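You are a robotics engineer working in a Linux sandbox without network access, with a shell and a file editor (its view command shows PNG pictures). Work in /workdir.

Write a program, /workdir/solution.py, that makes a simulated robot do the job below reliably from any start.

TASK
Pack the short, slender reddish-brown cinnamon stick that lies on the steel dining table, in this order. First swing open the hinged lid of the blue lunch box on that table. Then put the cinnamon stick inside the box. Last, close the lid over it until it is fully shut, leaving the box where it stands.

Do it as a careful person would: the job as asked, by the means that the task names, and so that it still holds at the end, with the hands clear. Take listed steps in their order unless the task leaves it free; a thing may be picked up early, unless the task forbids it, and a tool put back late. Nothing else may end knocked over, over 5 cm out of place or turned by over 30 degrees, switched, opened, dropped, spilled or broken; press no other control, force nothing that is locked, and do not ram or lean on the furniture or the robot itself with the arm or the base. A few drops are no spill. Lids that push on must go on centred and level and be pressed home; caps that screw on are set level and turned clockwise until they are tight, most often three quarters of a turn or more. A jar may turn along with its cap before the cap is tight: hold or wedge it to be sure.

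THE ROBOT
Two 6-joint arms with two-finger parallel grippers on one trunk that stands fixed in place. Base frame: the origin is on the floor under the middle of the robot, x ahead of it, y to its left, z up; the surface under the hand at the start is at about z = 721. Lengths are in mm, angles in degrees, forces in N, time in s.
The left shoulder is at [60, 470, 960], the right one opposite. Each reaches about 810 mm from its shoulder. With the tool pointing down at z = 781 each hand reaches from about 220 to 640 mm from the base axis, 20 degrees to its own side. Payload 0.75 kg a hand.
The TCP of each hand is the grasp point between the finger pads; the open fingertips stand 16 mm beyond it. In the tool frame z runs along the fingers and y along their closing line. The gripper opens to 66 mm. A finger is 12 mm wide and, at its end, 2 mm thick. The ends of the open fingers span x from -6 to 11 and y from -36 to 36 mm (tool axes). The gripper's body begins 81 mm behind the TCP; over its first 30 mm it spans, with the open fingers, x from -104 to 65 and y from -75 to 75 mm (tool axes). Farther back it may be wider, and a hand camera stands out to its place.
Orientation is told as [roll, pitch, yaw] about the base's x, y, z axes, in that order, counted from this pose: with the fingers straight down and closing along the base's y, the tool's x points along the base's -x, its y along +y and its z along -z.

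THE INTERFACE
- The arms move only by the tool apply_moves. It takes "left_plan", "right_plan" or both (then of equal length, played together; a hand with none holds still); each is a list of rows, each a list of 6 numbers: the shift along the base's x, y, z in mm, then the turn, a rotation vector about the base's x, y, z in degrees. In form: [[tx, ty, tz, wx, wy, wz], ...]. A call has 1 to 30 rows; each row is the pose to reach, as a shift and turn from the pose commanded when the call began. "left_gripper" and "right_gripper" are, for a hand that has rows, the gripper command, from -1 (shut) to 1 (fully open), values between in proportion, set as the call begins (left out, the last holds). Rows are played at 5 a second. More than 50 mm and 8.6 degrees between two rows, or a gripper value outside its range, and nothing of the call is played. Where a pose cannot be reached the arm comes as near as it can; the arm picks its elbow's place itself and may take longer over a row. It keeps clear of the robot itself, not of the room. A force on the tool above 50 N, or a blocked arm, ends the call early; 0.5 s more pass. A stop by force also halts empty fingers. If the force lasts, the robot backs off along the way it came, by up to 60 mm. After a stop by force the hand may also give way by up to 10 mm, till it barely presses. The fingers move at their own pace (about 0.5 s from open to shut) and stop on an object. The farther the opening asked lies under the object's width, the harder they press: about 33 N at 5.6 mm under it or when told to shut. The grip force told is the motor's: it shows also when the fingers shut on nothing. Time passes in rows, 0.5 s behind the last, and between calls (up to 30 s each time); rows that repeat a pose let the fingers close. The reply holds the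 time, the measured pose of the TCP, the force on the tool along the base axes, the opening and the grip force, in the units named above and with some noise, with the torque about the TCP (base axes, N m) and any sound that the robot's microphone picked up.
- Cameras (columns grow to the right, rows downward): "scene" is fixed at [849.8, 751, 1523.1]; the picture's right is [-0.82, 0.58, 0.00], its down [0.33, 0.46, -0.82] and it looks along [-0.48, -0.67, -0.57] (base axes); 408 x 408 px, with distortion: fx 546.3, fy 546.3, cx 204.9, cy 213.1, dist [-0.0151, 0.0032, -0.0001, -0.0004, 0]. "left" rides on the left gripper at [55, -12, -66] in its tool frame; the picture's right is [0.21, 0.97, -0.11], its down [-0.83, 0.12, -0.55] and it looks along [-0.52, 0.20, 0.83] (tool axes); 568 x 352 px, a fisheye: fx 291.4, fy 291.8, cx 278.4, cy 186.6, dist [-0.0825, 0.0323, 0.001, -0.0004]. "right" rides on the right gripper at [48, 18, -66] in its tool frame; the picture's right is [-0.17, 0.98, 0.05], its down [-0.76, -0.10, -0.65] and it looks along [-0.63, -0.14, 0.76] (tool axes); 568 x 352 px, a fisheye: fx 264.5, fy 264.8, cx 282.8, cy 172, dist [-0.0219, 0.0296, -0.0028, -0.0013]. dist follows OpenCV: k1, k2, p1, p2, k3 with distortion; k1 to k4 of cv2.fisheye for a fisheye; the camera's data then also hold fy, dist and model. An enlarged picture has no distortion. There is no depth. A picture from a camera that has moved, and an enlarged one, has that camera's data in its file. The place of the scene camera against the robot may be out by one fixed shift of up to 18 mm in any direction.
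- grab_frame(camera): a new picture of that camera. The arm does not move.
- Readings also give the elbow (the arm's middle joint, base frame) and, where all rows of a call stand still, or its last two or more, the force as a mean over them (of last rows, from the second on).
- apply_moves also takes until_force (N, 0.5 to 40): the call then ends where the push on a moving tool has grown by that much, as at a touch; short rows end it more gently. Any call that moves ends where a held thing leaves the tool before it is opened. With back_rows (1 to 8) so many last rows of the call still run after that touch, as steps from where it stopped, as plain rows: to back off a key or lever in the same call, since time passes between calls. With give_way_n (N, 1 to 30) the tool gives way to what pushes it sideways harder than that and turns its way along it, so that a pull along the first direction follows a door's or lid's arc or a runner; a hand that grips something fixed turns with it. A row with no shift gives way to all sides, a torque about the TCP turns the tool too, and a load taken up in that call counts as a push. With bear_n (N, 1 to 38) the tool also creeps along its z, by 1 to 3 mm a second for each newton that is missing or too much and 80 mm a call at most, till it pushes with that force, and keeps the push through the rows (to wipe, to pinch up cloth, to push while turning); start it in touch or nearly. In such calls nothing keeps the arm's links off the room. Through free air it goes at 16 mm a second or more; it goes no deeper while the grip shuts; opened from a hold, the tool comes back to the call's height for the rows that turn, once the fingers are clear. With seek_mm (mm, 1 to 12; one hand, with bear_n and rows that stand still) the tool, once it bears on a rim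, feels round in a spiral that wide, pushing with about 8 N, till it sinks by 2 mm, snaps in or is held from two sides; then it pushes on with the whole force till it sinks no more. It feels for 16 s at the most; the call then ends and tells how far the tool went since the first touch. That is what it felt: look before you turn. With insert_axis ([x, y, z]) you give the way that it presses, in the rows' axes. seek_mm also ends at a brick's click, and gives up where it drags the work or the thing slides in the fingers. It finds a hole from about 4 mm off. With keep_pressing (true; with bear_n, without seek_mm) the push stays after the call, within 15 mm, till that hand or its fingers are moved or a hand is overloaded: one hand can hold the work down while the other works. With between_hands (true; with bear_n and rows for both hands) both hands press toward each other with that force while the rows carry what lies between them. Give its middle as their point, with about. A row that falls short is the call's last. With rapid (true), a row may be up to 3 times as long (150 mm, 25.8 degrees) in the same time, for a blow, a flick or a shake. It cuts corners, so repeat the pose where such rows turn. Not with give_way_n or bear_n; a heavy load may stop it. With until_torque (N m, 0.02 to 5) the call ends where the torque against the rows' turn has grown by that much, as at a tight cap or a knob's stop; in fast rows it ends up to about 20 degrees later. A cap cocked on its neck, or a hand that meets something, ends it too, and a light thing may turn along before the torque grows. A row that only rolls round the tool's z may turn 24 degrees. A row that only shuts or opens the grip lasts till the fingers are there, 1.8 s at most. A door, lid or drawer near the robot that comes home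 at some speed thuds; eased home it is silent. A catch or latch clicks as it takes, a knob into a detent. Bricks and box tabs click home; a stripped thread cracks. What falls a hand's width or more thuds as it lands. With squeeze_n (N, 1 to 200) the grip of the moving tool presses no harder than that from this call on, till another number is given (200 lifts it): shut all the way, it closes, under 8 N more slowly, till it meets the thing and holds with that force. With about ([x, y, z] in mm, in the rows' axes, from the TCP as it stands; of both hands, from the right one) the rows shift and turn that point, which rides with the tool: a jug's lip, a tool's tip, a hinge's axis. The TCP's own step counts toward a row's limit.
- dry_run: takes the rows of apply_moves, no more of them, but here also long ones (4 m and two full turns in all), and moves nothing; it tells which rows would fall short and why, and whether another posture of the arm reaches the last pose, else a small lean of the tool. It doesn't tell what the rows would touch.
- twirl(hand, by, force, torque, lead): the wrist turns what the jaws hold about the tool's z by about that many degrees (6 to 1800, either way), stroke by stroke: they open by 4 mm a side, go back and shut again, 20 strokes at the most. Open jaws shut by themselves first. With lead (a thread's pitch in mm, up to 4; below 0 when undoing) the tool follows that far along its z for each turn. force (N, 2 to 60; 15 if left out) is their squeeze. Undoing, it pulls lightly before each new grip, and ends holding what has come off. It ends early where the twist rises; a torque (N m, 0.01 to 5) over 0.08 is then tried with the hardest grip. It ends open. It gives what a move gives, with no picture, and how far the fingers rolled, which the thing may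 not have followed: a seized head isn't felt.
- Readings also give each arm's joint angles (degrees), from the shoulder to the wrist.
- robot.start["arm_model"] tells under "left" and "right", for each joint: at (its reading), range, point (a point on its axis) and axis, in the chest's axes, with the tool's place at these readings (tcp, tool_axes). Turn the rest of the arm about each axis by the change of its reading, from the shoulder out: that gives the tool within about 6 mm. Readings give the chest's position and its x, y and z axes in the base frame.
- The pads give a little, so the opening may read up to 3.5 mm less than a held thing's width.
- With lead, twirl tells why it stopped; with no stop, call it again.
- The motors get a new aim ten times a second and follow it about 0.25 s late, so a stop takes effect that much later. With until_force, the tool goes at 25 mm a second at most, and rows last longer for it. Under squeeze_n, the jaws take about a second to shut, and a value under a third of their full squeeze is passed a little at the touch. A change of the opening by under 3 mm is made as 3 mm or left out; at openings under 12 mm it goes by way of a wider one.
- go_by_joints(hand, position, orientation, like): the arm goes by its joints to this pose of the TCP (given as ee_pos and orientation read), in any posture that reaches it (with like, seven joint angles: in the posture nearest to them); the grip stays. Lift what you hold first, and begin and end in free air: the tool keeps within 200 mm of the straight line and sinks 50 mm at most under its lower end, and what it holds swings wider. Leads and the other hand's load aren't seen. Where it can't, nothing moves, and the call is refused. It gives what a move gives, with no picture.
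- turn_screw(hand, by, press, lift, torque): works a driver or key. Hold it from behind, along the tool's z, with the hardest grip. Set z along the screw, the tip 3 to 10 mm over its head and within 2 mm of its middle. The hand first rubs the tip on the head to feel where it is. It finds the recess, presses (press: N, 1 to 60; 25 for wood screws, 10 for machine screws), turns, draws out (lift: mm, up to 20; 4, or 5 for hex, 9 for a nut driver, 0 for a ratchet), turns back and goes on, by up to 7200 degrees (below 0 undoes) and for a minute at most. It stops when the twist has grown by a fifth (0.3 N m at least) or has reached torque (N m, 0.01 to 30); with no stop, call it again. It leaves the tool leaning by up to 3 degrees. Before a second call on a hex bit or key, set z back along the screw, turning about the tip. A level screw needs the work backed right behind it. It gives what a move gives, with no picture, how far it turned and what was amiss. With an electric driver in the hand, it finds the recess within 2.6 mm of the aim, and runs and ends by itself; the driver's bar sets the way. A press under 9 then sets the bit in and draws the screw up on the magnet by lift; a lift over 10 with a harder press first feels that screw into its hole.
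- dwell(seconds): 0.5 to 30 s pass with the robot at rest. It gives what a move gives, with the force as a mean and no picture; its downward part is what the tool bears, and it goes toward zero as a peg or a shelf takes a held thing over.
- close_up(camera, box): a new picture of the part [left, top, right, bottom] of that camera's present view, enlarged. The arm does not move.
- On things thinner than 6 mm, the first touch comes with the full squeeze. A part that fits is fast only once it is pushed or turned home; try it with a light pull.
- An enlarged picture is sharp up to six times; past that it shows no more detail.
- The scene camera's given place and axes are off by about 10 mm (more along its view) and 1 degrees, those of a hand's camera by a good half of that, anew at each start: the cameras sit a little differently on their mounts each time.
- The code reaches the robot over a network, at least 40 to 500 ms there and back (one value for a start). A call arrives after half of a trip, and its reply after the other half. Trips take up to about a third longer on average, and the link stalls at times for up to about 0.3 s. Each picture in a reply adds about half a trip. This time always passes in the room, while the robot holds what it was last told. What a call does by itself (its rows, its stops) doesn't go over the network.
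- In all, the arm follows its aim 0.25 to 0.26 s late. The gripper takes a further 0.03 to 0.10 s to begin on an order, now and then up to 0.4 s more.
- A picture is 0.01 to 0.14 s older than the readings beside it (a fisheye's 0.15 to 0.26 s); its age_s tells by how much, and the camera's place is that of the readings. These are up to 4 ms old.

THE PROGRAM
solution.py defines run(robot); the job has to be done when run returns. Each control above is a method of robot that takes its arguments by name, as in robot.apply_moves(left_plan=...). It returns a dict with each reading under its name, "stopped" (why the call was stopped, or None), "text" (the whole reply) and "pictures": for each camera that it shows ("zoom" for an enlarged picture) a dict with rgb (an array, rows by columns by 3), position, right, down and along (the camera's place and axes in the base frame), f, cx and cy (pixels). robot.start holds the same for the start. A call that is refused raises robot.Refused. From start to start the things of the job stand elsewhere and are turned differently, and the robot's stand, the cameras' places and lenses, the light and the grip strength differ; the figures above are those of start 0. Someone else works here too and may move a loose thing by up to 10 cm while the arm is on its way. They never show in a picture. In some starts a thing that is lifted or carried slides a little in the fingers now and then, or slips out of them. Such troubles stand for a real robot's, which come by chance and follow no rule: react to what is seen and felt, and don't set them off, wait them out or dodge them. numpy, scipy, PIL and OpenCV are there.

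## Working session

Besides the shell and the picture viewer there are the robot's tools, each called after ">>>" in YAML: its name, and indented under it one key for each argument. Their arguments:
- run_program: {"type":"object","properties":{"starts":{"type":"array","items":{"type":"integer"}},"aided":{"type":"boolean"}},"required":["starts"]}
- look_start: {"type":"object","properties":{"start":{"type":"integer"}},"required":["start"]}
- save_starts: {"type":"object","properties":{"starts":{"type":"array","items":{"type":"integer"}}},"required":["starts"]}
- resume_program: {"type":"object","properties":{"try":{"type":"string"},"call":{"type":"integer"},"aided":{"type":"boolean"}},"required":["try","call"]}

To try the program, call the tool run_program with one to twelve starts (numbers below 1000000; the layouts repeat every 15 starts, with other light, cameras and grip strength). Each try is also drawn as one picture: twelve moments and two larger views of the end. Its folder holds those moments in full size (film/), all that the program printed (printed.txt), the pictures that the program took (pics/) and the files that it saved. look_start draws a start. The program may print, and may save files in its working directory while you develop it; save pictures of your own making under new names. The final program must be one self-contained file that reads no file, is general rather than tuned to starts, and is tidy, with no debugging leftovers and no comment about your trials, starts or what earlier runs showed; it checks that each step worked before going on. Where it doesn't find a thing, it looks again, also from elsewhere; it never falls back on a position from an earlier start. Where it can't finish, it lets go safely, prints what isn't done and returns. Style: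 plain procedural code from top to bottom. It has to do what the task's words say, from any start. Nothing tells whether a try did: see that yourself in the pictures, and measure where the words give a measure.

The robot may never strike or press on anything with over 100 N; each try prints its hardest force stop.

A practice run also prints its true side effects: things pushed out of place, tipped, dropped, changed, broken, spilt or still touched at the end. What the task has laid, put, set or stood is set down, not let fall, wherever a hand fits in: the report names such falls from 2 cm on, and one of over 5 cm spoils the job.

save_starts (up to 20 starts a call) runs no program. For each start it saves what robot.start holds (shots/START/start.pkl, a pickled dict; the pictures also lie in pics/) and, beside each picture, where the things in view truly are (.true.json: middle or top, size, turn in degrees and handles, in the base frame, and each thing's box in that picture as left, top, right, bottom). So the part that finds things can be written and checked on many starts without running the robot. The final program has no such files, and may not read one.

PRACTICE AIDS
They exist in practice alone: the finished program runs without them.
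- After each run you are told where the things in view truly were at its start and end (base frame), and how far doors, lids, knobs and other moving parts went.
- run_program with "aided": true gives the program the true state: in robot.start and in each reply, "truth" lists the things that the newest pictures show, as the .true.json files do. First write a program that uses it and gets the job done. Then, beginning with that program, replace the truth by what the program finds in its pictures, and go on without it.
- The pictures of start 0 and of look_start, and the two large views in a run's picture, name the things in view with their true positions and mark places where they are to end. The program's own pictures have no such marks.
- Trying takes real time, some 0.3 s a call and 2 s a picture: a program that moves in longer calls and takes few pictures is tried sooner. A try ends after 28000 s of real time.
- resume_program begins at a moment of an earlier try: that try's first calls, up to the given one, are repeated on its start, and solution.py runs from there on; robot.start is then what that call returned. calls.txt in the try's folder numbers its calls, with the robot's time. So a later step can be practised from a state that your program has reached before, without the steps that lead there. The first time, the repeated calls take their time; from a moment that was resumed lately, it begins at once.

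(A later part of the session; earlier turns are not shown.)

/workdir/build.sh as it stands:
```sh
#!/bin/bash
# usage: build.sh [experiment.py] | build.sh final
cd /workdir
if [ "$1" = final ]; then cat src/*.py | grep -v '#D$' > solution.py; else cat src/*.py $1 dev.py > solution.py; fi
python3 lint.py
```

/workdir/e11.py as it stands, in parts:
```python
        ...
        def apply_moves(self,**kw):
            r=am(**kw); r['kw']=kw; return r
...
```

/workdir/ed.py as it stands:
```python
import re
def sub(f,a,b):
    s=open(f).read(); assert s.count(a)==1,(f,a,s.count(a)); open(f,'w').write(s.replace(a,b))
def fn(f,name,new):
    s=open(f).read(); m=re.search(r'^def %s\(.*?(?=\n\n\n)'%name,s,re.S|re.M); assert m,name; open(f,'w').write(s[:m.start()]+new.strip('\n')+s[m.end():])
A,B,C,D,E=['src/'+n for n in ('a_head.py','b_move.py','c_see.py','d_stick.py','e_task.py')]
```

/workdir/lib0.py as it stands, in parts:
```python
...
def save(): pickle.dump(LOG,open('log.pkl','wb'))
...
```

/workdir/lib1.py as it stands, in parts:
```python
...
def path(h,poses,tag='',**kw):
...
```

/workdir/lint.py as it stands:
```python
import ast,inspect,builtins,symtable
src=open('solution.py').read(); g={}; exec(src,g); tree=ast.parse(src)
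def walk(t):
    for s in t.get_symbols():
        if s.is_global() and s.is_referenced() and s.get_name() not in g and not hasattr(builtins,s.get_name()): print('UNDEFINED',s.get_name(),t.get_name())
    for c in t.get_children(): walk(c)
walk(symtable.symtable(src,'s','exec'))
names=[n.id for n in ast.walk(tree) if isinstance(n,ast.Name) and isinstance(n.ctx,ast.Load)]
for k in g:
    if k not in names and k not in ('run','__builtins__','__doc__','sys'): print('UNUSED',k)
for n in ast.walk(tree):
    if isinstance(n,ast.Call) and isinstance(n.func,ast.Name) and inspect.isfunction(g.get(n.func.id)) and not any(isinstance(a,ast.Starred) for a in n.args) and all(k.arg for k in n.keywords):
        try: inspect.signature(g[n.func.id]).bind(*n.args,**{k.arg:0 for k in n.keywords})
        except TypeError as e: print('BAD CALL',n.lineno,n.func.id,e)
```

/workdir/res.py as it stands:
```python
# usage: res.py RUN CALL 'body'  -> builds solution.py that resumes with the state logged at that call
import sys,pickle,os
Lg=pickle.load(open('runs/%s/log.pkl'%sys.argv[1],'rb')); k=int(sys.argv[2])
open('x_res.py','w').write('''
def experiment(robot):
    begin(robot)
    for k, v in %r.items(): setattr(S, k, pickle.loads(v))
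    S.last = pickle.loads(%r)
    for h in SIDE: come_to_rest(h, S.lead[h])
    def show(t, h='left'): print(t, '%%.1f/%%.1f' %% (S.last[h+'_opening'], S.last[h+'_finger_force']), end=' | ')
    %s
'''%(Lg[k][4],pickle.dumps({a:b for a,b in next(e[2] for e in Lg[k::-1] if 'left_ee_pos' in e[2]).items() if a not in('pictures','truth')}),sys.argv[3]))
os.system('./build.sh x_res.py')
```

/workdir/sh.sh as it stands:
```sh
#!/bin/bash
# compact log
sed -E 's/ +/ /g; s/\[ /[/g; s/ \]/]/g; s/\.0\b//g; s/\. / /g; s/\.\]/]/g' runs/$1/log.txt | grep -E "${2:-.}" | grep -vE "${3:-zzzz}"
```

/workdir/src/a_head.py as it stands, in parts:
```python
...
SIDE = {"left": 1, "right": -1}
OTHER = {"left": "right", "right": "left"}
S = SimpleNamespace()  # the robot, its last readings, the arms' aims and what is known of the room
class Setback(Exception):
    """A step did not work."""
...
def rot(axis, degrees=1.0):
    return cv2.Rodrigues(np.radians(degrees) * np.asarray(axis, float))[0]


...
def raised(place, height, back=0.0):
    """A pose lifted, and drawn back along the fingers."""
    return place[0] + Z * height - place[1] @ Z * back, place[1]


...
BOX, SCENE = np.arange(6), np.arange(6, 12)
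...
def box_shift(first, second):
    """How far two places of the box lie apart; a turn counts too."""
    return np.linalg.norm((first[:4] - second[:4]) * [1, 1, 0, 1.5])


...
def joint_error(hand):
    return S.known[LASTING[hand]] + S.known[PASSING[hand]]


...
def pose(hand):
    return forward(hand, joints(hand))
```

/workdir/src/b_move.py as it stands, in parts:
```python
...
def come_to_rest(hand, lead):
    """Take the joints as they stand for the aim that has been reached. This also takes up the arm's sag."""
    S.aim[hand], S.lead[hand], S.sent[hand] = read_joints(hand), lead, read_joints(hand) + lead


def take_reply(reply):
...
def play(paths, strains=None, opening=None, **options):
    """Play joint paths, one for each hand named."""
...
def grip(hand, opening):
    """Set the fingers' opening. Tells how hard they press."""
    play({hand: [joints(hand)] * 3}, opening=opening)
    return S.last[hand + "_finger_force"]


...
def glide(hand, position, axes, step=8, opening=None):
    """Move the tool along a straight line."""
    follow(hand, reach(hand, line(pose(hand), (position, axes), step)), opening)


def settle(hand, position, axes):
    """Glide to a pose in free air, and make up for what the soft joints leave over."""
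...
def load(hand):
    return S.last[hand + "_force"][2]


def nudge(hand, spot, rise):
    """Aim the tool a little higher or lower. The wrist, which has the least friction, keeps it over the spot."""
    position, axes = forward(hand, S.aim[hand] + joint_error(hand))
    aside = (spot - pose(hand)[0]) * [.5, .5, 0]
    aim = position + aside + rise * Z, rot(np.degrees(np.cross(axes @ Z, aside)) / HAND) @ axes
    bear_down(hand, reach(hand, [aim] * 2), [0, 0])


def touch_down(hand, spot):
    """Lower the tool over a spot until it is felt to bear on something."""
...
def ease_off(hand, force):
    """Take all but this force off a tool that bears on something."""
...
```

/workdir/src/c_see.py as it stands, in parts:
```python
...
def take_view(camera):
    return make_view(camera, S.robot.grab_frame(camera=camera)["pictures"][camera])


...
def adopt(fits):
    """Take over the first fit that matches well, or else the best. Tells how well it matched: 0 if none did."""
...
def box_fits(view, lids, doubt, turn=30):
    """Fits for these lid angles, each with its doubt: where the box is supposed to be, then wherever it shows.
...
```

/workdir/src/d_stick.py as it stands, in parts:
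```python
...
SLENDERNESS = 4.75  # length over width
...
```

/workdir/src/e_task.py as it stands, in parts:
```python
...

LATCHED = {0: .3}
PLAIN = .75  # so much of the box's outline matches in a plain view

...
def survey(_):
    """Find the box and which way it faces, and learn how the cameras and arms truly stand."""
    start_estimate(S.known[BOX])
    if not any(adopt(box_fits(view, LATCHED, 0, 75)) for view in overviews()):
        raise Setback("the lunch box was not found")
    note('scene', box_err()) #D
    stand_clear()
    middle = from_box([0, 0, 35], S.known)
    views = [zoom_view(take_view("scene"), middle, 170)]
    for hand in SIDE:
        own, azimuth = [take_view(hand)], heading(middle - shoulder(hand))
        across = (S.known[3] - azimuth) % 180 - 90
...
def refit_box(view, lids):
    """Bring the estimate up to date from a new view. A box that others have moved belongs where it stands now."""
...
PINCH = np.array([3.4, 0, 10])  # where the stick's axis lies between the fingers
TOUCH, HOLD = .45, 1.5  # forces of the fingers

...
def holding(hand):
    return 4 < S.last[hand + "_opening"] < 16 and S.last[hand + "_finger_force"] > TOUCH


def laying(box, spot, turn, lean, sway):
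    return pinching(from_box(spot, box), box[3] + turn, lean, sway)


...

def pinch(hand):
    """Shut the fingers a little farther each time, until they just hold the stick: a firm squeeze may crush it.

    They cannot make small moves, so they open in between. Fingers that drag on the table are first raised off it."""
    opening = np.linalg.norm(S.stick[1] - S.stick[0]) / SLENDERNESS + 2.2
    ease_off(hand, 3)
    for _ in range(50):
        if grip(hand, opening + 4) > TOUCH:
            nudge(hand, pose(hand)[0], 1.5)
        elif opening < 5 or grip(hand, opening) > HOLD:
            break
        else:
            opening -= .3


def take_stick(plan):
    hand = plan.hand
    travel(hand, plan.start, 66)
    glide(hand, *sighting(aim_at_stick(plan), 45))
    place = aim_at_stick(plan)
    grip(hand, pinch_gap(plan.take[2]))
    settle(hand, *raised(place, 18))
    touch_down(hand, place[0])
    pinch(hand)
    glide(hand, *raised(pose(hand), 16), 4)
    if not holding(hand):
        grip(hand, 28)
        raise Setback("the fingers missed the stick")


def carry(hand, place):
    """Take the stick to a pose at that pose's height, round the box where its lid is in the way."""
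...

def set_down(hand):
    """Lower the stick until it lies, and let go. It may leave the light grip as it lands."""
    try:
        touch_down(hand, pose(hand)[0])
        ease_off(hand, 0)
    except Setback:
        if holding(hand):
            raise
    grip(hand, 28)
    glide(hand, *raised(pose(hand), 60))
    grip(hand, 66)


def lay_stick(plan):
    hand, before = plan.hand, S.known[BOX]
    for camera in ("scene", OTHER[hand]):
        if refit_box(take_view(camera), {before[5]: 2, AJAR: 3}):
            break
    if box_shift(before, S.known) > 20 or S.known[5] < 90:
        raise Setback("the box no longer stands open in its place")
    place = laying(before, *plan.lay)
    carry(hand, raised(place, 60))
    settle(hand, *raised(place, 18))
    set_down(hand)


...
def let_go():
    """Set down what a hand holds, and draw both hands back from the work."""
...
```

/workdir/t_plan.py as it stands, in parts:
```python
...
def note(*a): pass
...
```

```bash
cd /workdir && for r in $(ls runs | grep -E '^(09[3-9])'); do echo "== $r: $(ls runs/$r | tr '\n' ' ')"; grep -A14 "def show" runs/$r/solution.py | sed -n '2,15p' | sed '/^$/,$d' | cut -c1-200; cat runs/$r/printed.txt | cut -c1-600; done
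```

```text
== 093_start318: calls.txt film film.png printed.txt solution.py 
9.5>9.9/0.1 9.5>9.7/0.0 9.5>9.2/0.0 9.5>10.1/0.1 9.5>10.1/0.0 9.5>10.1/0.1 9.5>10.1/0.1 9.5>10.1/0.1 
9.5>10.1/0.0 9.5>10.1/0.0 9.5>10.1/0.1 9.5>10.1/0.1 9.5>10.1/0.1 9.5>10.1/0.2 9.5>10.1/0.0 9.5>10.1/0.0 
9.5>10.1/0.0 9.5>10.1/0.0 9.5>10.1/0.0 9.5>10.1/0.0 9.5>10.1/0.1 9.5>10.1/0.0 9.5>10.1/0.0 9.5>10.1/0.0 
15>15.2/0.0 15>15.2/0.1 15>15.2/0.1 15>15.2/0.1 15>15.2/0.0 15>15.2/0.1 15>15.2/0.1 15>15.2/0.1 
9.5s5>8.3/0.1 9.5s5>8.7/0.1 9.5s5>13.8/0.0 9.5s5>8.5/0.0 9.5s5>9.0/0.0 9.5s5>9.7/0.1 9.5s5>8.5/0.2 9.5s5>10.6/0.0 
17>17.7/0.3 13.5>13.8/0.1 9>9.2/2.9 STOP None>9.0/3.0 dz 30 9.0/2.9  [([358.0, -261.0, 753.0], [12.0, 53.0, 12.0])] None>9.0/2.5 
== 094_start318: calls.txt film film.png log.pkl log.txt printed.txt solution.py 
    h = 'right'
    def g(a, n=5):
        try: play({h: [joints(h)] * n}, opening=a)
        except Setback: print('STOP', end=' ')
    along = unit(S.stick[1] - S.stick[0]); mid = S.stick.mean(0); axes = pinching(mid, heading(along), 0, 0)[1]
    if axes[:, 0] @ pose(h)[1][:, 0] < 0: axes = pinching(mid, heading(along) + 180, 0, 0)[1]
    for off, seq in [(0,(17,12.1,8.9)),(16,(17,12.1,8.9)),(-16,(17,12.1,8.9))]:
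        place = mid + along * off - axes @ PINCH, axes
        g(30); glide(h, *raised(pose(h), 15)); settle(h, *raised(place, 18)); touch_down(h, place[0]); ease_off(h, 3)
        for a in seq: g(a); show(a, h)
        try:
            glide(h, *raised(pose(h), 20), 4); show('up%.0f' % (TRUE['cinnamon quill']['centre'][2] - S.known[2]), h); g(None, 20); show('', h)
            touch_down(h, pose(h)[0]); ease_off(h, 0); show('dn', h)
        except Setback: print('LOST', end=' ')
17 17.5/0.1 | 12.1 12.4/0.1 | STOP 8.9 9.0/0.3 | up2 9.0/0.1 |  9.0/0.0 | dn 9.0/0.1 | 
17 17.0/0.1 | 12.1 12.0/0.1 | 8.9 10.1/0.4 | up2 9.9/0.0 |  9.9/0.1 | dn 10.1/0.8 | 
17 17.0/0.0 | 12.1 12.0/0.1 | 8.9 9.4/0.2 | up2 9.4/0.0 |  9.4/0.0 | dn 9.4/0.0 | 
== 095_start318: calls.txt film film.png printed.txt solution.py 
24.4>24.6/0.0 0s5>9.4/6.7 Nones5>9.4/6.4 
== 096_start318: calls.txt film film.png printed.txt solution.py 
25.5>25.8/0.0 0s5>6.0/6.4 Nones5>6.0/6.4 
== 097_start318: calls.txt film film.png printed.txt solution.py 
26.6>26.7/0.0 0s5>6.0/6.2 Nones5>6.0/5.9 
== 098_start318: calls.txt film film.png printed.txt solution.py 
dz 40 24.4/0.0  [] 
right 0: 0.1 -0.5 -0.2 0.1 0.4 -0.2 0.1 0.4 -0.5 -0.2 0.1 0.4 -0.6 0.4 0.4 0.3 
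right 18: -0.1 0.2 0.5 -0.3 0.0 0.3 -0.4 -0.1 0.2 0.5 -0.3 0.0 0.3 0.1 0.0 -0.6 
right 30: -0.1 0.2 0.5 -0.1 0.2 0.5 -0.4 -0.1 0.2 -0.4 -0.1 0.2 0.5 0.8 -0.7 -0.2 
left 0: -0.1 0.2 0.5 -0.3 0.0 0.3 -0.4 -0.1 0.2 0.5 -0.3 0.0 0.1 0.1 0.0 0.0 
left 18: -0.5 -0.2 0.1 0.4 -0.3 0.0 0.3 -0.3 0.0 0.3 -0.8 -0.9 0.3 0.6 0.7 0.7 
left 30: 0.4 -0.5 -0.2 0.1 0.4 -0.2 0.1 0.4 -0.2 0.1 0.4 -0.9 0.3 0.4 0.2 -0.2 
== 099_start318: calls.txt film film.png printed.txt solution.py 
13.5>13.8/0.1 13.1>13.3/0.1 12.7>13.1/0.2 12.3>11.7/0.1 11.9>12.4/0.1 11.5>11.7/0.0 11.1>11.0/1.7 dz 25 11.0/0.9  [([357.0, -261.0, 749.0], [12.0, 53.0, 12.0])] 0s1>11.0/1.5 Nones1>11.0/1.9 0s2>11.0/1.4 Nones2>11.0/1.3 0s3>6.2/3.5 Nones3>6.2/3.8 0s4>6.2/3.0 Nones4>6.2/4.0 0s5>6.2/3.9 Nones5>6.2/3.8 
```

```bash
cd /workdir && ./sh.sh 107_start315 'take_stick|pinch|^stick|nudge|settle' | awk '/take_stick/{f=1} f' | sed -E 's/ q \[[^]]*\] d5 [-0-9.]+//; s/ T \[[^]]*\] 0//' | awk 'NR>2 && (NR<27 || (NR<88 && NR%10==0) || (NR>=86 && NR<92))' | cut -c1-120;  ./sh.sh 107_start151 'take_stick|pinch|^stick|nudge|settle' | awk '/take_stick/{f=1} f' | sed -E 's/ q \[[^]]*\] d5 [-0-9.]+//; s/ T \[[^]]*\] 0//' | awk 'NR>15 && NR<42' | cut -c1-120
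```

```text
stick [0.9 2 -0.3]
#122 take_stick/glide l [268 15 784] e [-2.3 0.7 0.8] F [-7 15 4] 66.1 [290, 5, 728]
stick [1.7 2.2 -0.3]
#124 take_stick/grip l [269 14 783] e [0.9 -0.5 -0.2] F [-7 16 2] 36.1 [290, 5, 728]
#125 settle/glide l [294 7 754] e [-0.5 1.3 -1.4] F [-10 18 3] 36.1 [290, 5, 728]
#126 nudge/bear_down l [294 6 753] e [-0.4 -0.6 0.9] F [-6 13 5] 36.1 [290, 5, 728]
#127 nudge/bear_down l [297 5 750] e [1.6 -1.6 0] F [-3 7 5] 36.1 [290, 5, 728]
#128 nudge/bear_down l [296 4 750] e [1.5 -3.7 2.1] F [0 0 4] 36.1 [290, 5, 728]
#129 nudge/bear_down l [295 6 748] e [1.5 -2.8 1.3] F [-4 8 3] 36.1 [290, 5, 728]
#130 nudge/bear_down l [295 6 747] e [1.5 -3.1 2.2] F [1 -1 4] 36.1 [290, 5, 728]
#131 nudge/bear_down l [295 7 744] e [1.4 -2.4 1.4] F [-3 6 5] 36.1 [290, 5, 728]
#132 nudge/bear_down l [295 6 742] e [1.1 -2.4 1.4] F [-3 7 5] 36.1 [290, 5, 728]
#133 nudge/bear_down l [295 6 740] e [1.1 -2.4 1.9] F [-3 4 5] 36.1 [290, 5, 728]
#134 nudge/bear_down l [294 7 739] e [0.7 -1.7 2.4] F [-7 12 6] 36.1 [290, 5, 728]
#135 nudge/bear_down l [295 7 739] e [0.6 -1.4 4.4] F [-8 16 9] 35.7 [290, 5, 728]
#136 nudge/bear_down l [295 7 739] e [0.3 -1.2 6.3] F [-8 14 11] 35.3 [290, 5, 728]
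#137 nudge/bear_down l [295 6 738] e [0.1 -1.5 8] F [-13 24 15] 35 [290, 5, 728]
#138 nudge/bear_down l [295 6 738] e [0.2 -1.5 4.1] F [0 1 8] 35 [290, 5, 728]
#139 nudge/bear_down l [295 6 739] e [0.4 -1.1 1] F [8 -15 -5] 35.7 [290, 5, 728]
#140 pinch/grip l [294 7 739] e [-0.5 0.3 -0.2] F [10 -20 -5] 18.2 [290, 5, 728]
#141 pinch/grip l [294 7 739] e [-0.3 0.7 0.1] F [10 -19 -5] 14.4 [290, 5, 728]
#142 pinch/grip l [294 8 739] e [-0 1.1 0] F [-2 4 -4] 18.2 [290, 5, 728]
#143 nudge/bear_down l [294 9 742] e [0.3 0.1 2] F [10 -19 -8] 18.2 [290, 5, 728]
#144 pinch/grip l [296 6 751] e [2.2 -2.1 8.5] F [8 -15 -8] 18.2 [290, 5, 728]
#148 pinch/grip l [295 8 750] e [-0.4 0.8 -0.4] F [11 -19 -7] 17.5 [290, 5, 728]
#158 pinch/grip l [295 8 751] e [0.2 -0.8 0.8] F [9 -19 -7] 16.3 [290, 5, 728]
#168 pinch/grip l [295 9 751] e [0.3 0.2 0] F [1 -1 -8] 14.4 [290, 5, 728]
#178 pinch/grip l [295 9 752] e [0.2 0.2 0] F [0 0 -6] 13.3 [290, 6, 728]
#188 pinch/grip l [295 9 752] e [0.2 0.1 0] F [3 -6 -6] 11.4 [290, 6, 728]
#198 pinch/grip l [295 9 751] e [0 -0 0] F [5 -10 -6] 9.5 [290, 6, 728]
#204 pinch/grip l [294 8 751] e [-1.2 -0.7 0] F [0 -4 -7] 8.4 [290, 6, 728]
#205 pinch/grip l [294 8 751] e [0.2 0.2 0] F [6 -13 -7] 5.3 [290, 6, 728]
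#206 pinch/grip l [294 8 752] e [0.2 0.3 0.2] F [4 -7 -7] 8.7 [290, 6, 728]
#207 take_stick/glide l [295 8 769] e [0.5 -0.1 1.2] F [-1 2 -9] 8.7 [290, 6, 728]
#208 take_stick/grip l [294 8 769] e [-0.2 -0.5 0.5] F [-1 1 -8] 27.7 [290, 6, 728]
#217 take_stick/travel l [301 87 893] e [-3.7 1.1 -4.5] F [-8 14 0] 65.7 [290, 6, 728]
#150 nudge/bear_down r [274 35 743] e [3 1.2 1.7] F [-2 -5 4] 36 [262, 42, 729]
#151 nudge/bear_down r [274 35 740] e [3.4 1.5 0.8] F [2 3 3] 36 [262, 42, 729]
#152 nudge/bear_down r [273 35 739] e [2.5 1.5 1.4] F [-9 -18 6] 36 [262, 42, 729]
#153 nudge/bear_down r [273 35 739] e [2.3 1.7 3.4] F [-8 -17 7] 36 [262, 42, 729]
#154 nudge/bear_down r [273 35 739] e [2.3 2.2 5.4] F [1 1 11] 36.8 2.6 [262, 42, 729]
#155 nudge/bear_down r [274 35 739] e [2.4 2.6 7.4] F [2 3 12] 37 3.3 [262, 42, 729]
#156 nudge/bear_down r [273 35 739] e [2.1 2.3 3.3] F [-2 -2 2] 36.4 [262, 42, 729]
#157 pinch/grip r [274 34 739] e [0.9 -0.6 0.1] F [-1 0 2] 19 2.2 [262, 42, 729]
#158 nudge/bear_down r [274 33 739] e [0.1 -1.5 -1.3] F [9 20 -4] 18.6 [262, 42, 729]
#159 pinch/grip r [274 32 739] e [-0.1 -0.5 -0.1] F [8 16 -4] 18.6 [262, 42, 729]
#160 nudge/bear_down r [273 30 739] e [-0.9 -2.5 -1.5] F [10 21 -4] 18.6 [262, 41, 729]
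#161 pinch/grip r [273 29 739] e [-0.3 -0.8 0.1] F [10 20 -4] 18.6 [261, 41, 729]
#162 nudge/bear_down r [273 28 739] e [-0.4 -1.4 -1.4] F [5 11 -5] 18.6 [260, 39, 729]
#163 pinch/grip r [273 27 739] e [0 -0.6 -0.1] F [8 18 0] 18.8 1.8 [260, 39, 729]
#164 nudge/bear_down r [272 26 739] e [-0.4 -0.8 -1.4] F [7 16 -5] 18.6 [260, 38, 729]
#165 pinch/grip r [272 26 739] e [-0.1 -0.5 0] F [1 3 1] 18.6 [259, 37, 729]
#166 nudge/bear_down r [272 25 739] e [-0.6 -1.2 -1.5] F [6 12 -5] 18.6 [259, 37, 729]
#167 pinch/grip r [271 24 739] e [-0.2 -0.8 0.2] F [5 12 1] 18.4 [258, 35, 729]
#168 nudge/bear_down r [271 23 739] e [-0.5 -0.5 -1.6] F [5 11 -4] 18.6 [258, 35, 729]
#169 pinch/grip r [271 23 739] e [-0 -0.2 -0.1] F [6 13 1] 18.4 [258, 35, 729]
#170 nudge/bear_down r [270 23 739] e [-0.4 -0.5 -1.5] F [8 18 -5] 18.6 [258, 34, 729]
#171 pinch/grip r [271 23 739] e [0.2 0 -0.1] F [7 15 4] 18.2 [258, 34, 729]
#172 pinch/grip r [271 23 739] e [0.2 -0 0] F [1 1 1] 14.2 [256, 33, 729]
#173 pinch/grip r [270 22 739] e [-0.4 -0.9 0.2] F [-5 -10 4] 18.4 [256, 33, 729]
#174 nudge/bear_down r [270 20 740] e [-0.6 -1.3 -0.4] F [-4 -11 -1] 18.2 [256, 33, 729]
#175 pinch/grip r [270 20 740] e [0.1 -0.6 0] F [-3 -8 0] 18.2 [256, 32, 729]
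```

```bash
cd /workdir && awk '/^def (box_fits|adopt|box_guesses|rough_boxes|likeness|search)/{p=1} /^def /{if($0!~/^def (box_fits|adopt|box_guesses|rough_boxes|likeness|search)/)p=0} p' src/c_see.py; grep -n "^def " src/c_see.py | tr '\n' ' '; grep -n "ease_off\|grip(" src/*.py | cut -c1-110; ls runs/107_start179/pics | awk 'NR>40 && NR<90' | grep png | tr '\n' ' '
```

```text
def adopt(fits):
    """Take over the first fit that matches well, or else the best. Tells how well it matched: 0 if none did."""
    best = SimpleNamespace(known=S.known, spread=S.spread, match=0)
    for fit in filter(None, fits):
        if fit.match > max(best.match + .1, .5):
            best = fit
        if best.match > .82:
            break
    S.known, S.spread = best.known, best.spread
    return best.match


def likeness(view, mask):
    """A function that tells how well the silhouette of a guess at the box agrees with a mask (0 to 1)."""
    rows, columns = np.mgrid[3:mask.shape[0]:6, 3:mask.shape[1]:6].reshape(2, -1)
    rays = to_rays(view, np.c_[columns, rows])
    seen = in_sight(view, rays, 3)
    rays, blue = rays[seen], mask[rows, columns][seen]

    def score(box):
        body, lid = parts_in_view(view, box)[:2]
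        inside = covered(rays, body) | covered(rays, lid)
        return (inside & blue).sum() / max((inside | blue).sum(), 1)

    return score


def box_fits(view, lids, doubt, turn=30):
    """Fits for these lid angles, each with its doubt: where the box is supposed to be, then wherever it shows.

    Its reflection in the table makes the box seem nearer than it is."""
    for lid in lids:
        yield fit_box(view, np.r_[S.known[:5], lid], doubt, lids[lid], 25 if doubt else 40)
    for lid in lids:
        for box, farther in product(spot_box(view, lid, turn), (0, 15, 30)):
            away = np.r_[unit(box[:2] - camera_pose(view)[0][:2]), 0, 0, 0, 0]
            fit = fit_box(view, box + farther * away, 40, lids[lid], 15 if view["camera"] == "scene" else 25)
            if fit and abs(fit.known[3] - S.known[3]) < turn + 25:
                yield fit


3:def camera_axes(picture): 8:def distortion(picture, t): 14:def to_pixels(picture, points): 24:def to_rays(picture, pixels): 34:def sample(image, pixels): 39:def make_view(camera, picture): 50:def take_view(camera): 54:def zoom_view(view, middle, radius): 65:def mount(view): 70:def camera_pose(view, error=None): 81:def seat_camera(views): 124:def silhouette(solid): 139:def covered(points, solid, margin=0.0): 143:def in_sight(view, points, margin): 157:def blue_mask(view): 162:def blue_edge(view, pixels, normals, span): 175:def outline(view, parts, index, margin): 198:def parts_in_view(view, box, error=None): 203:def fit_box(view, box, place_doubt, lid_doubt, span): 241:def adopt(fits): 253:def likeness(view, mask): 268:def spot_box(view, lid, turn): 289:def box_fits(view, lids, doubt, turn=30): 303:def front_evidence(view): src/b_move.py:185:def grip(hand, opening):
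src/b_move.py:257:def ease_off(hand, force):
src/e_task.py:554:    ease_off(hand, 3)
src/e_task.py:556:        if grip(hand, opening + 4) > TOUCH:
src/e_task.py:558:        elif opening < 5 or grip(hand, opening) > HOLD:
src/e_task.py:569:    grip(hand, pinch_gap(plan.take[2]))
src/e_task.py:575:        grip(hand, 28)
src/e_task.py:596:        ease_off(hand, 0)
src/e_task.py:600:    grip(hand, 28)
src/e_task.py:602:    grip(hand, 66)
083_left.png 1001_left.png 1004_right.png 1007_right.png 1012_left.png 1015_scene.png 1017_left.png 1020_right.png 1023_left.png 1026_right.png 1029_left.png 1032_right.png 1035_left.png 1038_right.png 1042_left.png 1047_right.png 1051_left.png 1054_right.png 1057_left.png 1061_right.png 1064_left.png 1067_right.png 1070_right.png 1075_left.png 
```

```bash
cd /workdir && cat > /tmp/a.py <<'EOF'
import pickle,numpy as np
from PIL import Image
ims=[]
for run,cs in (('107_start179',(187,188)),('107_start9',(204,))):
    L=pickle.load(open('runs/%s/log.pkl'%run,'rb'))
    for c in cs:
        p=list(L[c][2]['pictures'].values())[0]['rgb']; im=Image.fromarray(p); ims.append(np.array(im.resize((im.width*330//im.height,330))))
Image.fromarray(np.hstack(ims)).save('pics/a.png')
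EOF
python3 /tmp/a.py; sed -n 268,287p src/c_see.py
```

```text
def spot_box(view, lid, turn):
    """Guesses at the box from the blue patches of a whole view. It may be turned by so much either way."""
    count, labels, stats, middles = cv2.connectedComponentsWithStats(
        cv2.morphologyEx(blue_mask(view).astype(np.uint8), cv2.MORPH_OPEN, np.ones((3, 3))))
    at, axes = camera_pose(view)
    moves, found = corners(*[(0, -1, 1)] * 3) @ (np.eye(6)[[0, 1, 3]] * [[1], [1], [.5]]), []
    for k in [k for k in range(1, count) if stats[k, cv2.CC_STAT_AREA] > 900]:
        ray = axes @ to_rays(view, middles[k:k + 1])[0]
        x, y, _ = at + ray * (S.known[2] + 35 + lid / 3 - at[2]) / min(ray[2], -.05)
        if not (150 < x < 760 and abs(y) < 500):
            continue
        score = likeness(view, labels == k)
        for yaw in S.known[3] + np.arange(-turn, turn + 1, 30):
            box = np.array([x, y, S.known[2], yaw, S.known[4], lid])
            for step in (24, 24, 12, 12, 6, 3):
                box = max(box + step * moves, key=score)
            if score(box) > .5 and all(box_shift(box, other) > 8 for _, other in found):
                found.append((score(box), box))
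    return [box for _, box in sorted(found, key=lambda guess: -guess[0])]
```

View /workdir/pics/a.png

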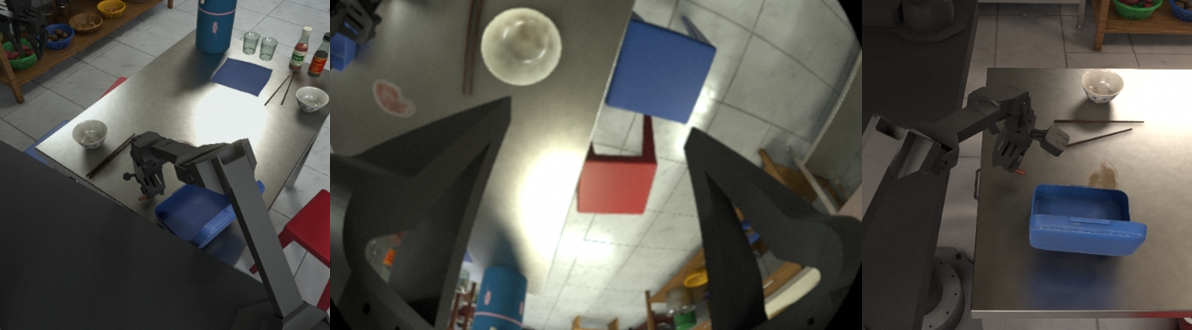

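```bash
cd /workdir && cat > /tmp/e2.py <<'EOF'
import sys; sys.path.insert(0,'/workdir')
from ed import *
fn(B,'grip','''def grip(hand, opening=None):
    """Set the fingers' opening, or keep it, while the arm stays as it is. Tells how hard they press."""
    order = {} if opening is None else {hand + "_gripper": opening / 33 - 1}
    take_reply(S.robot.apply_moves(**{hand + "_plan": [[0] * 6] * 3}, **order))
    return S.last[hand + "_finger_force"]
''')
fn(B,'ease_off','''def ease_off(hand):
    """Raise a tool that bears on something until it is just clear."""
    spot = pose(hand)[0]
    for _ in range(25):
        if pose(hand)[0][2] < spot[2] + 1:
            nudge(hand, spot, np.clip(load(hand) / 2 + 2, 1, 3))
    come_to_rest(hand, S.lead[hand])
''')
sub(E,"TOUCH, HOLD = .45, 1.5  # forces of the fingers","TOUCH, HOLD = .35, .7  # forces of the fingers")
fn(E,'holding','''def holding(hand, force=TOUCH):
    return 4 < S.last[hand + "_opening"] < 16 and np.mean([grip(hand) for _ in range(3)]) > force
''')
fn(E,'pinch','''def pinch(hand):
    """Shut the fingers a little farther each time, until they just hold the stick: a firm squeeze may crush it.

    They cannot make small moves, so they open in between."""
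    for opening in np.arange(np.linalg.norm(S.stick[1] - S.stick[0]) / SLENDERNESS + 2, 6, -.25):
        grip(hand, opening + 4)
        if grip(hand, opening) > TOUCH and holding(hand, HOLD):
            break
''')
sub(E,'''    touch_down(hand, place[0])
    pinch(hand)
''','''    touch_down(hand, place[0])
    ease_off(hand)
    pinch(hand)
''')
fn(E,'set_down','''def set_down(hand):
    """Lower the stick until it lies, and let go. The robot may stop as the landing shifts it in the light grip."""
    spot = pose(hand)[0]
    for _ in range(3):
        with suppress(Setback):
            touch_down(hand, spot)
            break
    with suppress(Setback):
        ease_off(hand)
    grip(hand, 28)
    glide(hand, *raised(pose(hand), 60))
    grip(hand, 66)
''')
fn(E,'lay_stick','''def lay_stick(plan):
    hand, known, spread = plan.hand, S.known, S.spread
    if any(refit_box(take_view(camera), {known[5]: 2}) > PLAIN for camera in ("scene", OTHER[hand])):
        if box_shift(known, S.known) > 25 + 5 * S.setbacks:
            raise Setback("the box has been moved")
    S.known, S.spread = known, spread
    place = laying(known[BOX], *plan.lay)
    carry(hand, raised(place, 60))
    settle(hand, *raised(place, 18))
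    set_down(hand)
''')
EOF
python3 /tmp/e2.py; grep -n "BOX\b" src/a_head.py | head -4; grep -n -A4 "^def box_shift" src/*.py
```

```text
104:BOX, SCENE = np.arange(6), np.arange(6, 12)
src/a_head.py:121:def box_shift(first, second):
src/a_head.py-122-    """How far two places of the box lie apart; a turn counts too."""
src/a_head.py-123-    return np.linalg.norm((first[:4] - second[:4]) * [1, 1, 0, 1.5])
src/a_head.py-124-
src/a_head.py-125-
```

```bash
cd /workdir && cat > /tmp/e3.py <<'EOF'
import sys; sys.path.insert(0,'/workdir')
from ed import *
fn(E,'lay_stick','''def box_moved(camera):
    """Whether a camera, from wherever it is, plainly shows the box in another place."""
    known, spread = S.known, S.spread
    match, shift = adopt(box_fits(take_view(camera), {known[5]: 2}, 1)), box_shift(known, S.known)
    S.known, S.spread = known, spread
    note('moved?', camera, float(match), shift) #D
    return match > PLAIN and shift > 25 + 5 * S.setbacks


def lay_stick(plan):
    hand, place = plan.hand, laying(S.known[BOX], *plan.lay)
    if box_moved("scene") or box_moved(OTHER[hand]):
        raise Setback("the box has been moved")
    carry(hand, raised(place, 60))
    settle(hand, *raised(place, 18))
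    set_down(hand)
''')
sub(C,"def box_fits(view, lids, doubt, turn=30):","def box_fits(view, lids, doubt, turn=30, distance=180):")
sub(C,'''where the box is supposed to be, then wherever it shows.

    Its reflection in the table makes the box seem nearer than it is."""''','''where the box is supposed to be, then where it shows.

    It is sought within a turn and a distance. Its reflection in the table makes it seem nearer than it is."""''')
sub(C,"if fit and abs(fit.known[3] - S.known[3]) < turn + 25:","if fit and abs(fit.known[3] - S.known[3]) < turn + 25 and box_shift(fit.known, S.known) < distance:")
s=open(E).read(); print(s.count("LATCHED, 0, 75)")); s=s.replace("LATCHED, 0, 75)","*ANYWHERE)"); print(s.count('LATCHED'))
s=s.replace("LATCHED = {0: .3}\n","ANYWHERE = {0: .3}, 0, 75, 550  # how box_fits seeks the latched box on the whole table\n")
open(E,'w').write(s)
EOF
python3 /tmp/e3.py; grep -n "LATCHED\|ANYWHERE" src/*.py | cut -c1-140; cat > x_pk.txt <<'EOF'
h = max(SIDE, key=lambda h: -pose(h)[0][2])
    def z(): return '[z%.1f F%.0f s%s]' % (pose(h)[0][2] - S.known[2], load(h), TRUE['cinnamon quill']['centre'])
    spot = pose(h)[0]; axes = pose(h)[1]
    for k in range(2):
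        try:
            if k: grip(h, 36); settle(h, spot, axes)
            touch_down(h, spot); print('down', z(), end=' '); n = S.robot.n; ease_off(h); print('eased', S.robot.n - n, z(), end=' ')
            pinch(h); show('pinch' + z(), h); glide(h, *raised(pose(h), 16), 4); show('up' + z(), h); print(holding(h), end=' ')
            p = pose(h); glide(h, *raised(p, 50), 14); glide(h, p[0] + [0, 40 * SIDE[h], 50], rot(Z, 30) @ p[1], 14); settle(h, *p); show('back' + z(), h)
            set_down(h); print('set', z())
        except Setback as e: print('SB', str(e)[:80]); let_go()
EOF
python3 res.py 107_start317 125 "$(cat x_pk.txt)"
```

```text
2
1
src/e_task.py:3:ANYWHERE = {0: .3}, 0, 75, 550  # how box_fits seeks the latched box on the whole table
src/e_task.py:46:    if not any(adopt(box_fits(view, *ANYWHERE)) for view in overviews()):
src/e_task.py:61:    votes = [front_evidence(view) for view in views if adopt(box_fits(view, *ANYWHERE)) and view["camera"] in SIDE]
UNUSED experiment
```

>>> resume_program:
  try: "107_start317"
  call: 125
  aided: true

```text
start 317: the program ran to its end; ended at 462 s after 156 calls; force stops 0; side effects: none; picture: runs/108_start317/film.png
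truly, at the start (base frame, mm): lunch box lid middle [540.0, 90.0, 791.0], turned to -0.0 degrees (shut 0.0, open 105.0); cinnamon quill middle [339.0, 109.0, 727.0], turned -56.0 degrees; chopstick middle [400.0, 249.0, 724.0], turned 0.0 degrees; chopstick middle [400.0, 263.0, 724.0], turned 0.0 degrees; used rice bowl middle [435.0, 383.0, 748.0], turned -111.0 degrees; lunch box middle [541.0, 92.0, 744.0], turned -32.0 degrees
truly, at the end (base frame, mm): lunch box lid middle [599.0, 200.0, 836.0], turned to 105.0 degrees (shut 0.0, open 105.0); cinnamon quill middle [340.0, 111.0, 727.0], turned -57.0 degrees; lunch box top [545.0, 97.0, 726.0], turned -28.0 degrees; chopstick middle [400.0, 249.0, 724.0], turned 0.0 degrees; chopstick middle [400.0, 263.0, 724.0], turned 0.0 degrees; table drawer middle [423.0, 128.0, 624.0], slid to 0.0 (shut 0.0, open 255.0); lunch box middle [545.0, 97.0, 744.0], turned -28.0 degrees; used rice bowl middle [435.0, 383.0, 748.0], turned -111.0 degrees
truly, parts that move: lunch box lid turns from 0 (shut) to 105 (open) degrees: -0 at the start, -0 to 105 on the way, 105 at the end; table drawer slides from 0 (shut) to 255 (open) mm: 0 at the start, 0 to 0 on the way, 0 at the end
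down [z17.8 F16 s[339.0, 109.0, 727.0]] eased 11 [z18.8 F-9 s[339.0, 109.0, 727.0]] pinch[z21.3 F-8 s[341.0, 106.0, 727.0]] 11.0/1.4 | up[z38.4 F-9 s[342.0, 103.0, 744.0]] 11.0/1.4 | True back[z37.8 F4 s[343.0, 106.0, 744.0]] 11.0/1.1 | set [z73.3 F-10 s[342.0, 107.0, 727.0]]
down [z17.7 F18 s[342.0, 107.0, 727.0]] eased 9 [z19.5 F-9 s[342.0, 107.0, 727.0]] pinch[z19.6 F-8 s[340.0, 109.0, 727.0]] 10.8/1.2 | up[z34.7 F-10 s[339.0, 111.0, 742.0]] 10.8/1.5 | True back[z34.3 F5 s[340.0, 112.0, 742.0]] 10.8/1.5 | set [z72.6 F-8 s[340.0, 111.0, 727.0]]
```

```bash
cd /workdir && cat > /tmp/e4.py <<'EOF'
import sys; sys.path.insert(0,'/workdir')
from ed import *
fn(B,'ease_off','''def ease_off(hand):
    """Raise a tool that bears on something until it is just clear. Then slacken the joints, or it would creep on."""
    spot = pose(hand)[0]
    for _ in range(25):
        if pose(hand)[0][2] < spot[2] + 1:
            nudge(hand, spot, np.clip(load(hand) / 2 + 3, 1, 3))
    play({hand: [S.aim[hand] + joint_error(hand)] * 2}, {hand: [-S.lead[hand]] * 2})
    come_to_rest(hand, np.zeros(6))
''')
EOF
python3 /tmp/e4.py; for r in 106_start318 106_start320 107_start9 107_start179 107_start151 107_start315; do echo $r $(./sh.sh $r '^#' | awk '/take_stick\/grip/{f=1} f&&/nudge/{print p; exit} {p=$1}'); done; python3 res.py 107_start317 125 "$(cat x_pk.txt)"
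```

```text
106_start318 #134
106_start320 #131
107_start9 #159
107_start179 #145
107_start151 #142
107_start315 #125
UNUSED experiment
```

>>> resume_program:
  try: "107_start317"
  call: 125
  aided: true

```text
start 317: the program ran to its end; ended at 441 s after 144 calls; force stops 0; side effects: none; picture: runs/109_start317/film.png
truly, at the start (base frame, mm): lunch box lid middle [540.0, 90.0, 791.0], turned to -0.0 degrees (shut 0.0, open 105.0); cinnamon quill middle [339.0, 109.0, 727.0], turned -56.0 degrees; chopstick middle [400.0, 249.0, 724.0], turned 0.0 degrees; chopstick middle [400.0, 263.0, 724.0], turned 0.0 degrees; used rice bowl middle [435.0, 383.0, 748.0], turned -111.0 degrees; lunch box middle [541.0, 92.0, 744.0], turned -32.0 degrees
truly, at the end (base frame, mm): lunch box lid middle [599.0, 200.0, 836.0], turned to 105.0 degrees (shut 0.0, open 105.0); cinnamon quill middle [339.0, 109.0, 727.0], turned -57.0 degrees; lunch box top [545.0, 97.0, 726.0], turned -28.0 degrees; chopstick middle [400.0, 249.0, 724.0], turned 0.0 degrees; chopstick middle [400.0, 263.0, 724.0], turned 0.0 degrees; table drawer middle [423.0, 128.0, 624.0], slid to 0.0 (shut 0.0, open 255.0); lunch box middle [545.0, 97.0, 744.0], turned -28.0 degrees; used rice bowl middle [435.0, 383.0, 748.0], turned -111.0 degrees
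truly, parts that move: lunch box lid turns from 0 (shut) to 105 (open) degrees: -0 at the start, -0 to 105 on the way, 105 at the end; table drawer slides from 0 (shut) to 255 (open) mm: 0 at the start, 0 to 0 on the way, 0 at the end
down [z17.7 F16 s[339.0, 109.0, 727.0]] eased 7 [z19.2 F-4 s[339.0, 109.0, 727.0]] pinch[z19.0 F-2 s[339.0, 109.0, 727.0]] 11.3/0.8 | up[z33.7 F-9 s[337.0, 109.0, 742.0]] 11.3/1.3 | True back[z33.9 F4 s[337.0, 109.0, 742.0]] 11.3/0.8 | set [z79.8 F-8 s[338.0, 110.0, 727.0]]
down [z17.6 F16 s[338.0, 110.0, 727.0]] eased 8 [z19.2 F-4 s[338.0, 110.0, 727.0]] pinch[z19.3 F-3 s[338.0, 109.0, 727.0]] 10.8/1.4 | up[z33.4 F-10 s[337.0, 110.0, 742.0]] 10.8/1.3 | True back[z33.7 F6 s[337.0, 111.0, 742.0]] 10.8/1.4 | set [z80.5 F-10 s[339.0, 109.0, 727.0]]
```

```bash
cd /workdir && python3 res.py 106_start318 134 "$(cat x_pk.txt)"
```

```text
UNUSED experiment
```

>>> resume_program:
  try: "106_start318"
  call: 134
  aided: true

```text
start 318: the program ran to its end; ended at 444 s after 109 calls; force stops 0; side effects: none; picture: runs/110_start318/film.png
truly, at the start (base frame, mm): lunch box lid middle [576.0, -82.0, 789.0], turned to -0.0 degrees (shut 0.0, open 105.0); cinnamon quill middle [361.0, -259.0, 732.0], turned -6.0 degrees; chopstick middle [416.0, 85.0, 729.0], turned -22.0 degrees; chopstick middle [458.0, 101.0, 729.0], turned -16.0 degrees; used rice bowl middle [453.0, 210.0, 753.0], turned -39.0 degrees; lunch box middle [577.0, -80.0, 746.0], turned -27.0 degrees; table drawer middle [415.0, 40.0, 629.0], slid to 0.0 (shut 0.0, open 255.0)
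truly, at the end (base frame, mm): lunch box lid middle [628.0, 22.0, 828.0], turned to 105.0 degrees (shut 0.0, open 105.0); cinnamon quill middle [361.0, -259.0, 732.0], turned -5.0 degrees; lunch box top [587.0, -73.0, 730.0], turned -23.0 degrees; lunch box middle [587.0, -73.0, 746.0], turned -23.0 degrees; table drawer middle [415.0, 40.0, 629.0], slid to 0.0 (shut 0.0, open 255.0); chopstick middle [416.0, 85.0, 729.0], turned -22.0 degrees; used rice bowl middle [453.0, 210.0, 753.0], turned -39.0 degrees; chopstick middle [458.0, 101.0, 729.0], turned -16.0 degrees
truly, parts that move: lunch box lid turns from 0 (shut) to 105 (open) degrees: -0 at the start, -0 to 105 on the way, 105 at the end; table drawer slides from 0 (shut) to 255 (open) mm: 0 at the start, 0 to 0 on the way, 0 at the end
down [z15.2 F14 s[361.0, -259.0, 732.0]] eased 3 [z16.6 F-3 s[361.0, -259.0, 732.0]] pinch[z16.8 F-6 s[361.0, -258.0, 732.0]] 11.3/1.0 | up[z33.2 F-11 s[361.0, -257.0, 749.0]] 11.3/0.9 | True back[z33.8 F5 s[359.0, -257.0, 749.0]] 11.3/0.9 | set [z77.7 F-10 s[357.0, -257.0, 732.0]]
down [z15.4 F13 s[357.0, -257.0, 732.0]] eased 3 [z16.4 F-5 s[357.0, -257.0, 732.0]] pinch[z16.5 F-4 s[360.0, -258.0, 732.0]] 11.3/0.8 | up[z33.2 F-10 s[361.0, -257.0, 749.0]] 11.3/1.4 | True back[z33.4 F7 s[361.0, -259.0, 749.0]] 11.3/0.8 | set [z78.9 F-8 s[361.0, -259.0, 732.0]]
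```

```bash
cd /workdir && ./build.sh
```

```text
(no output)
```

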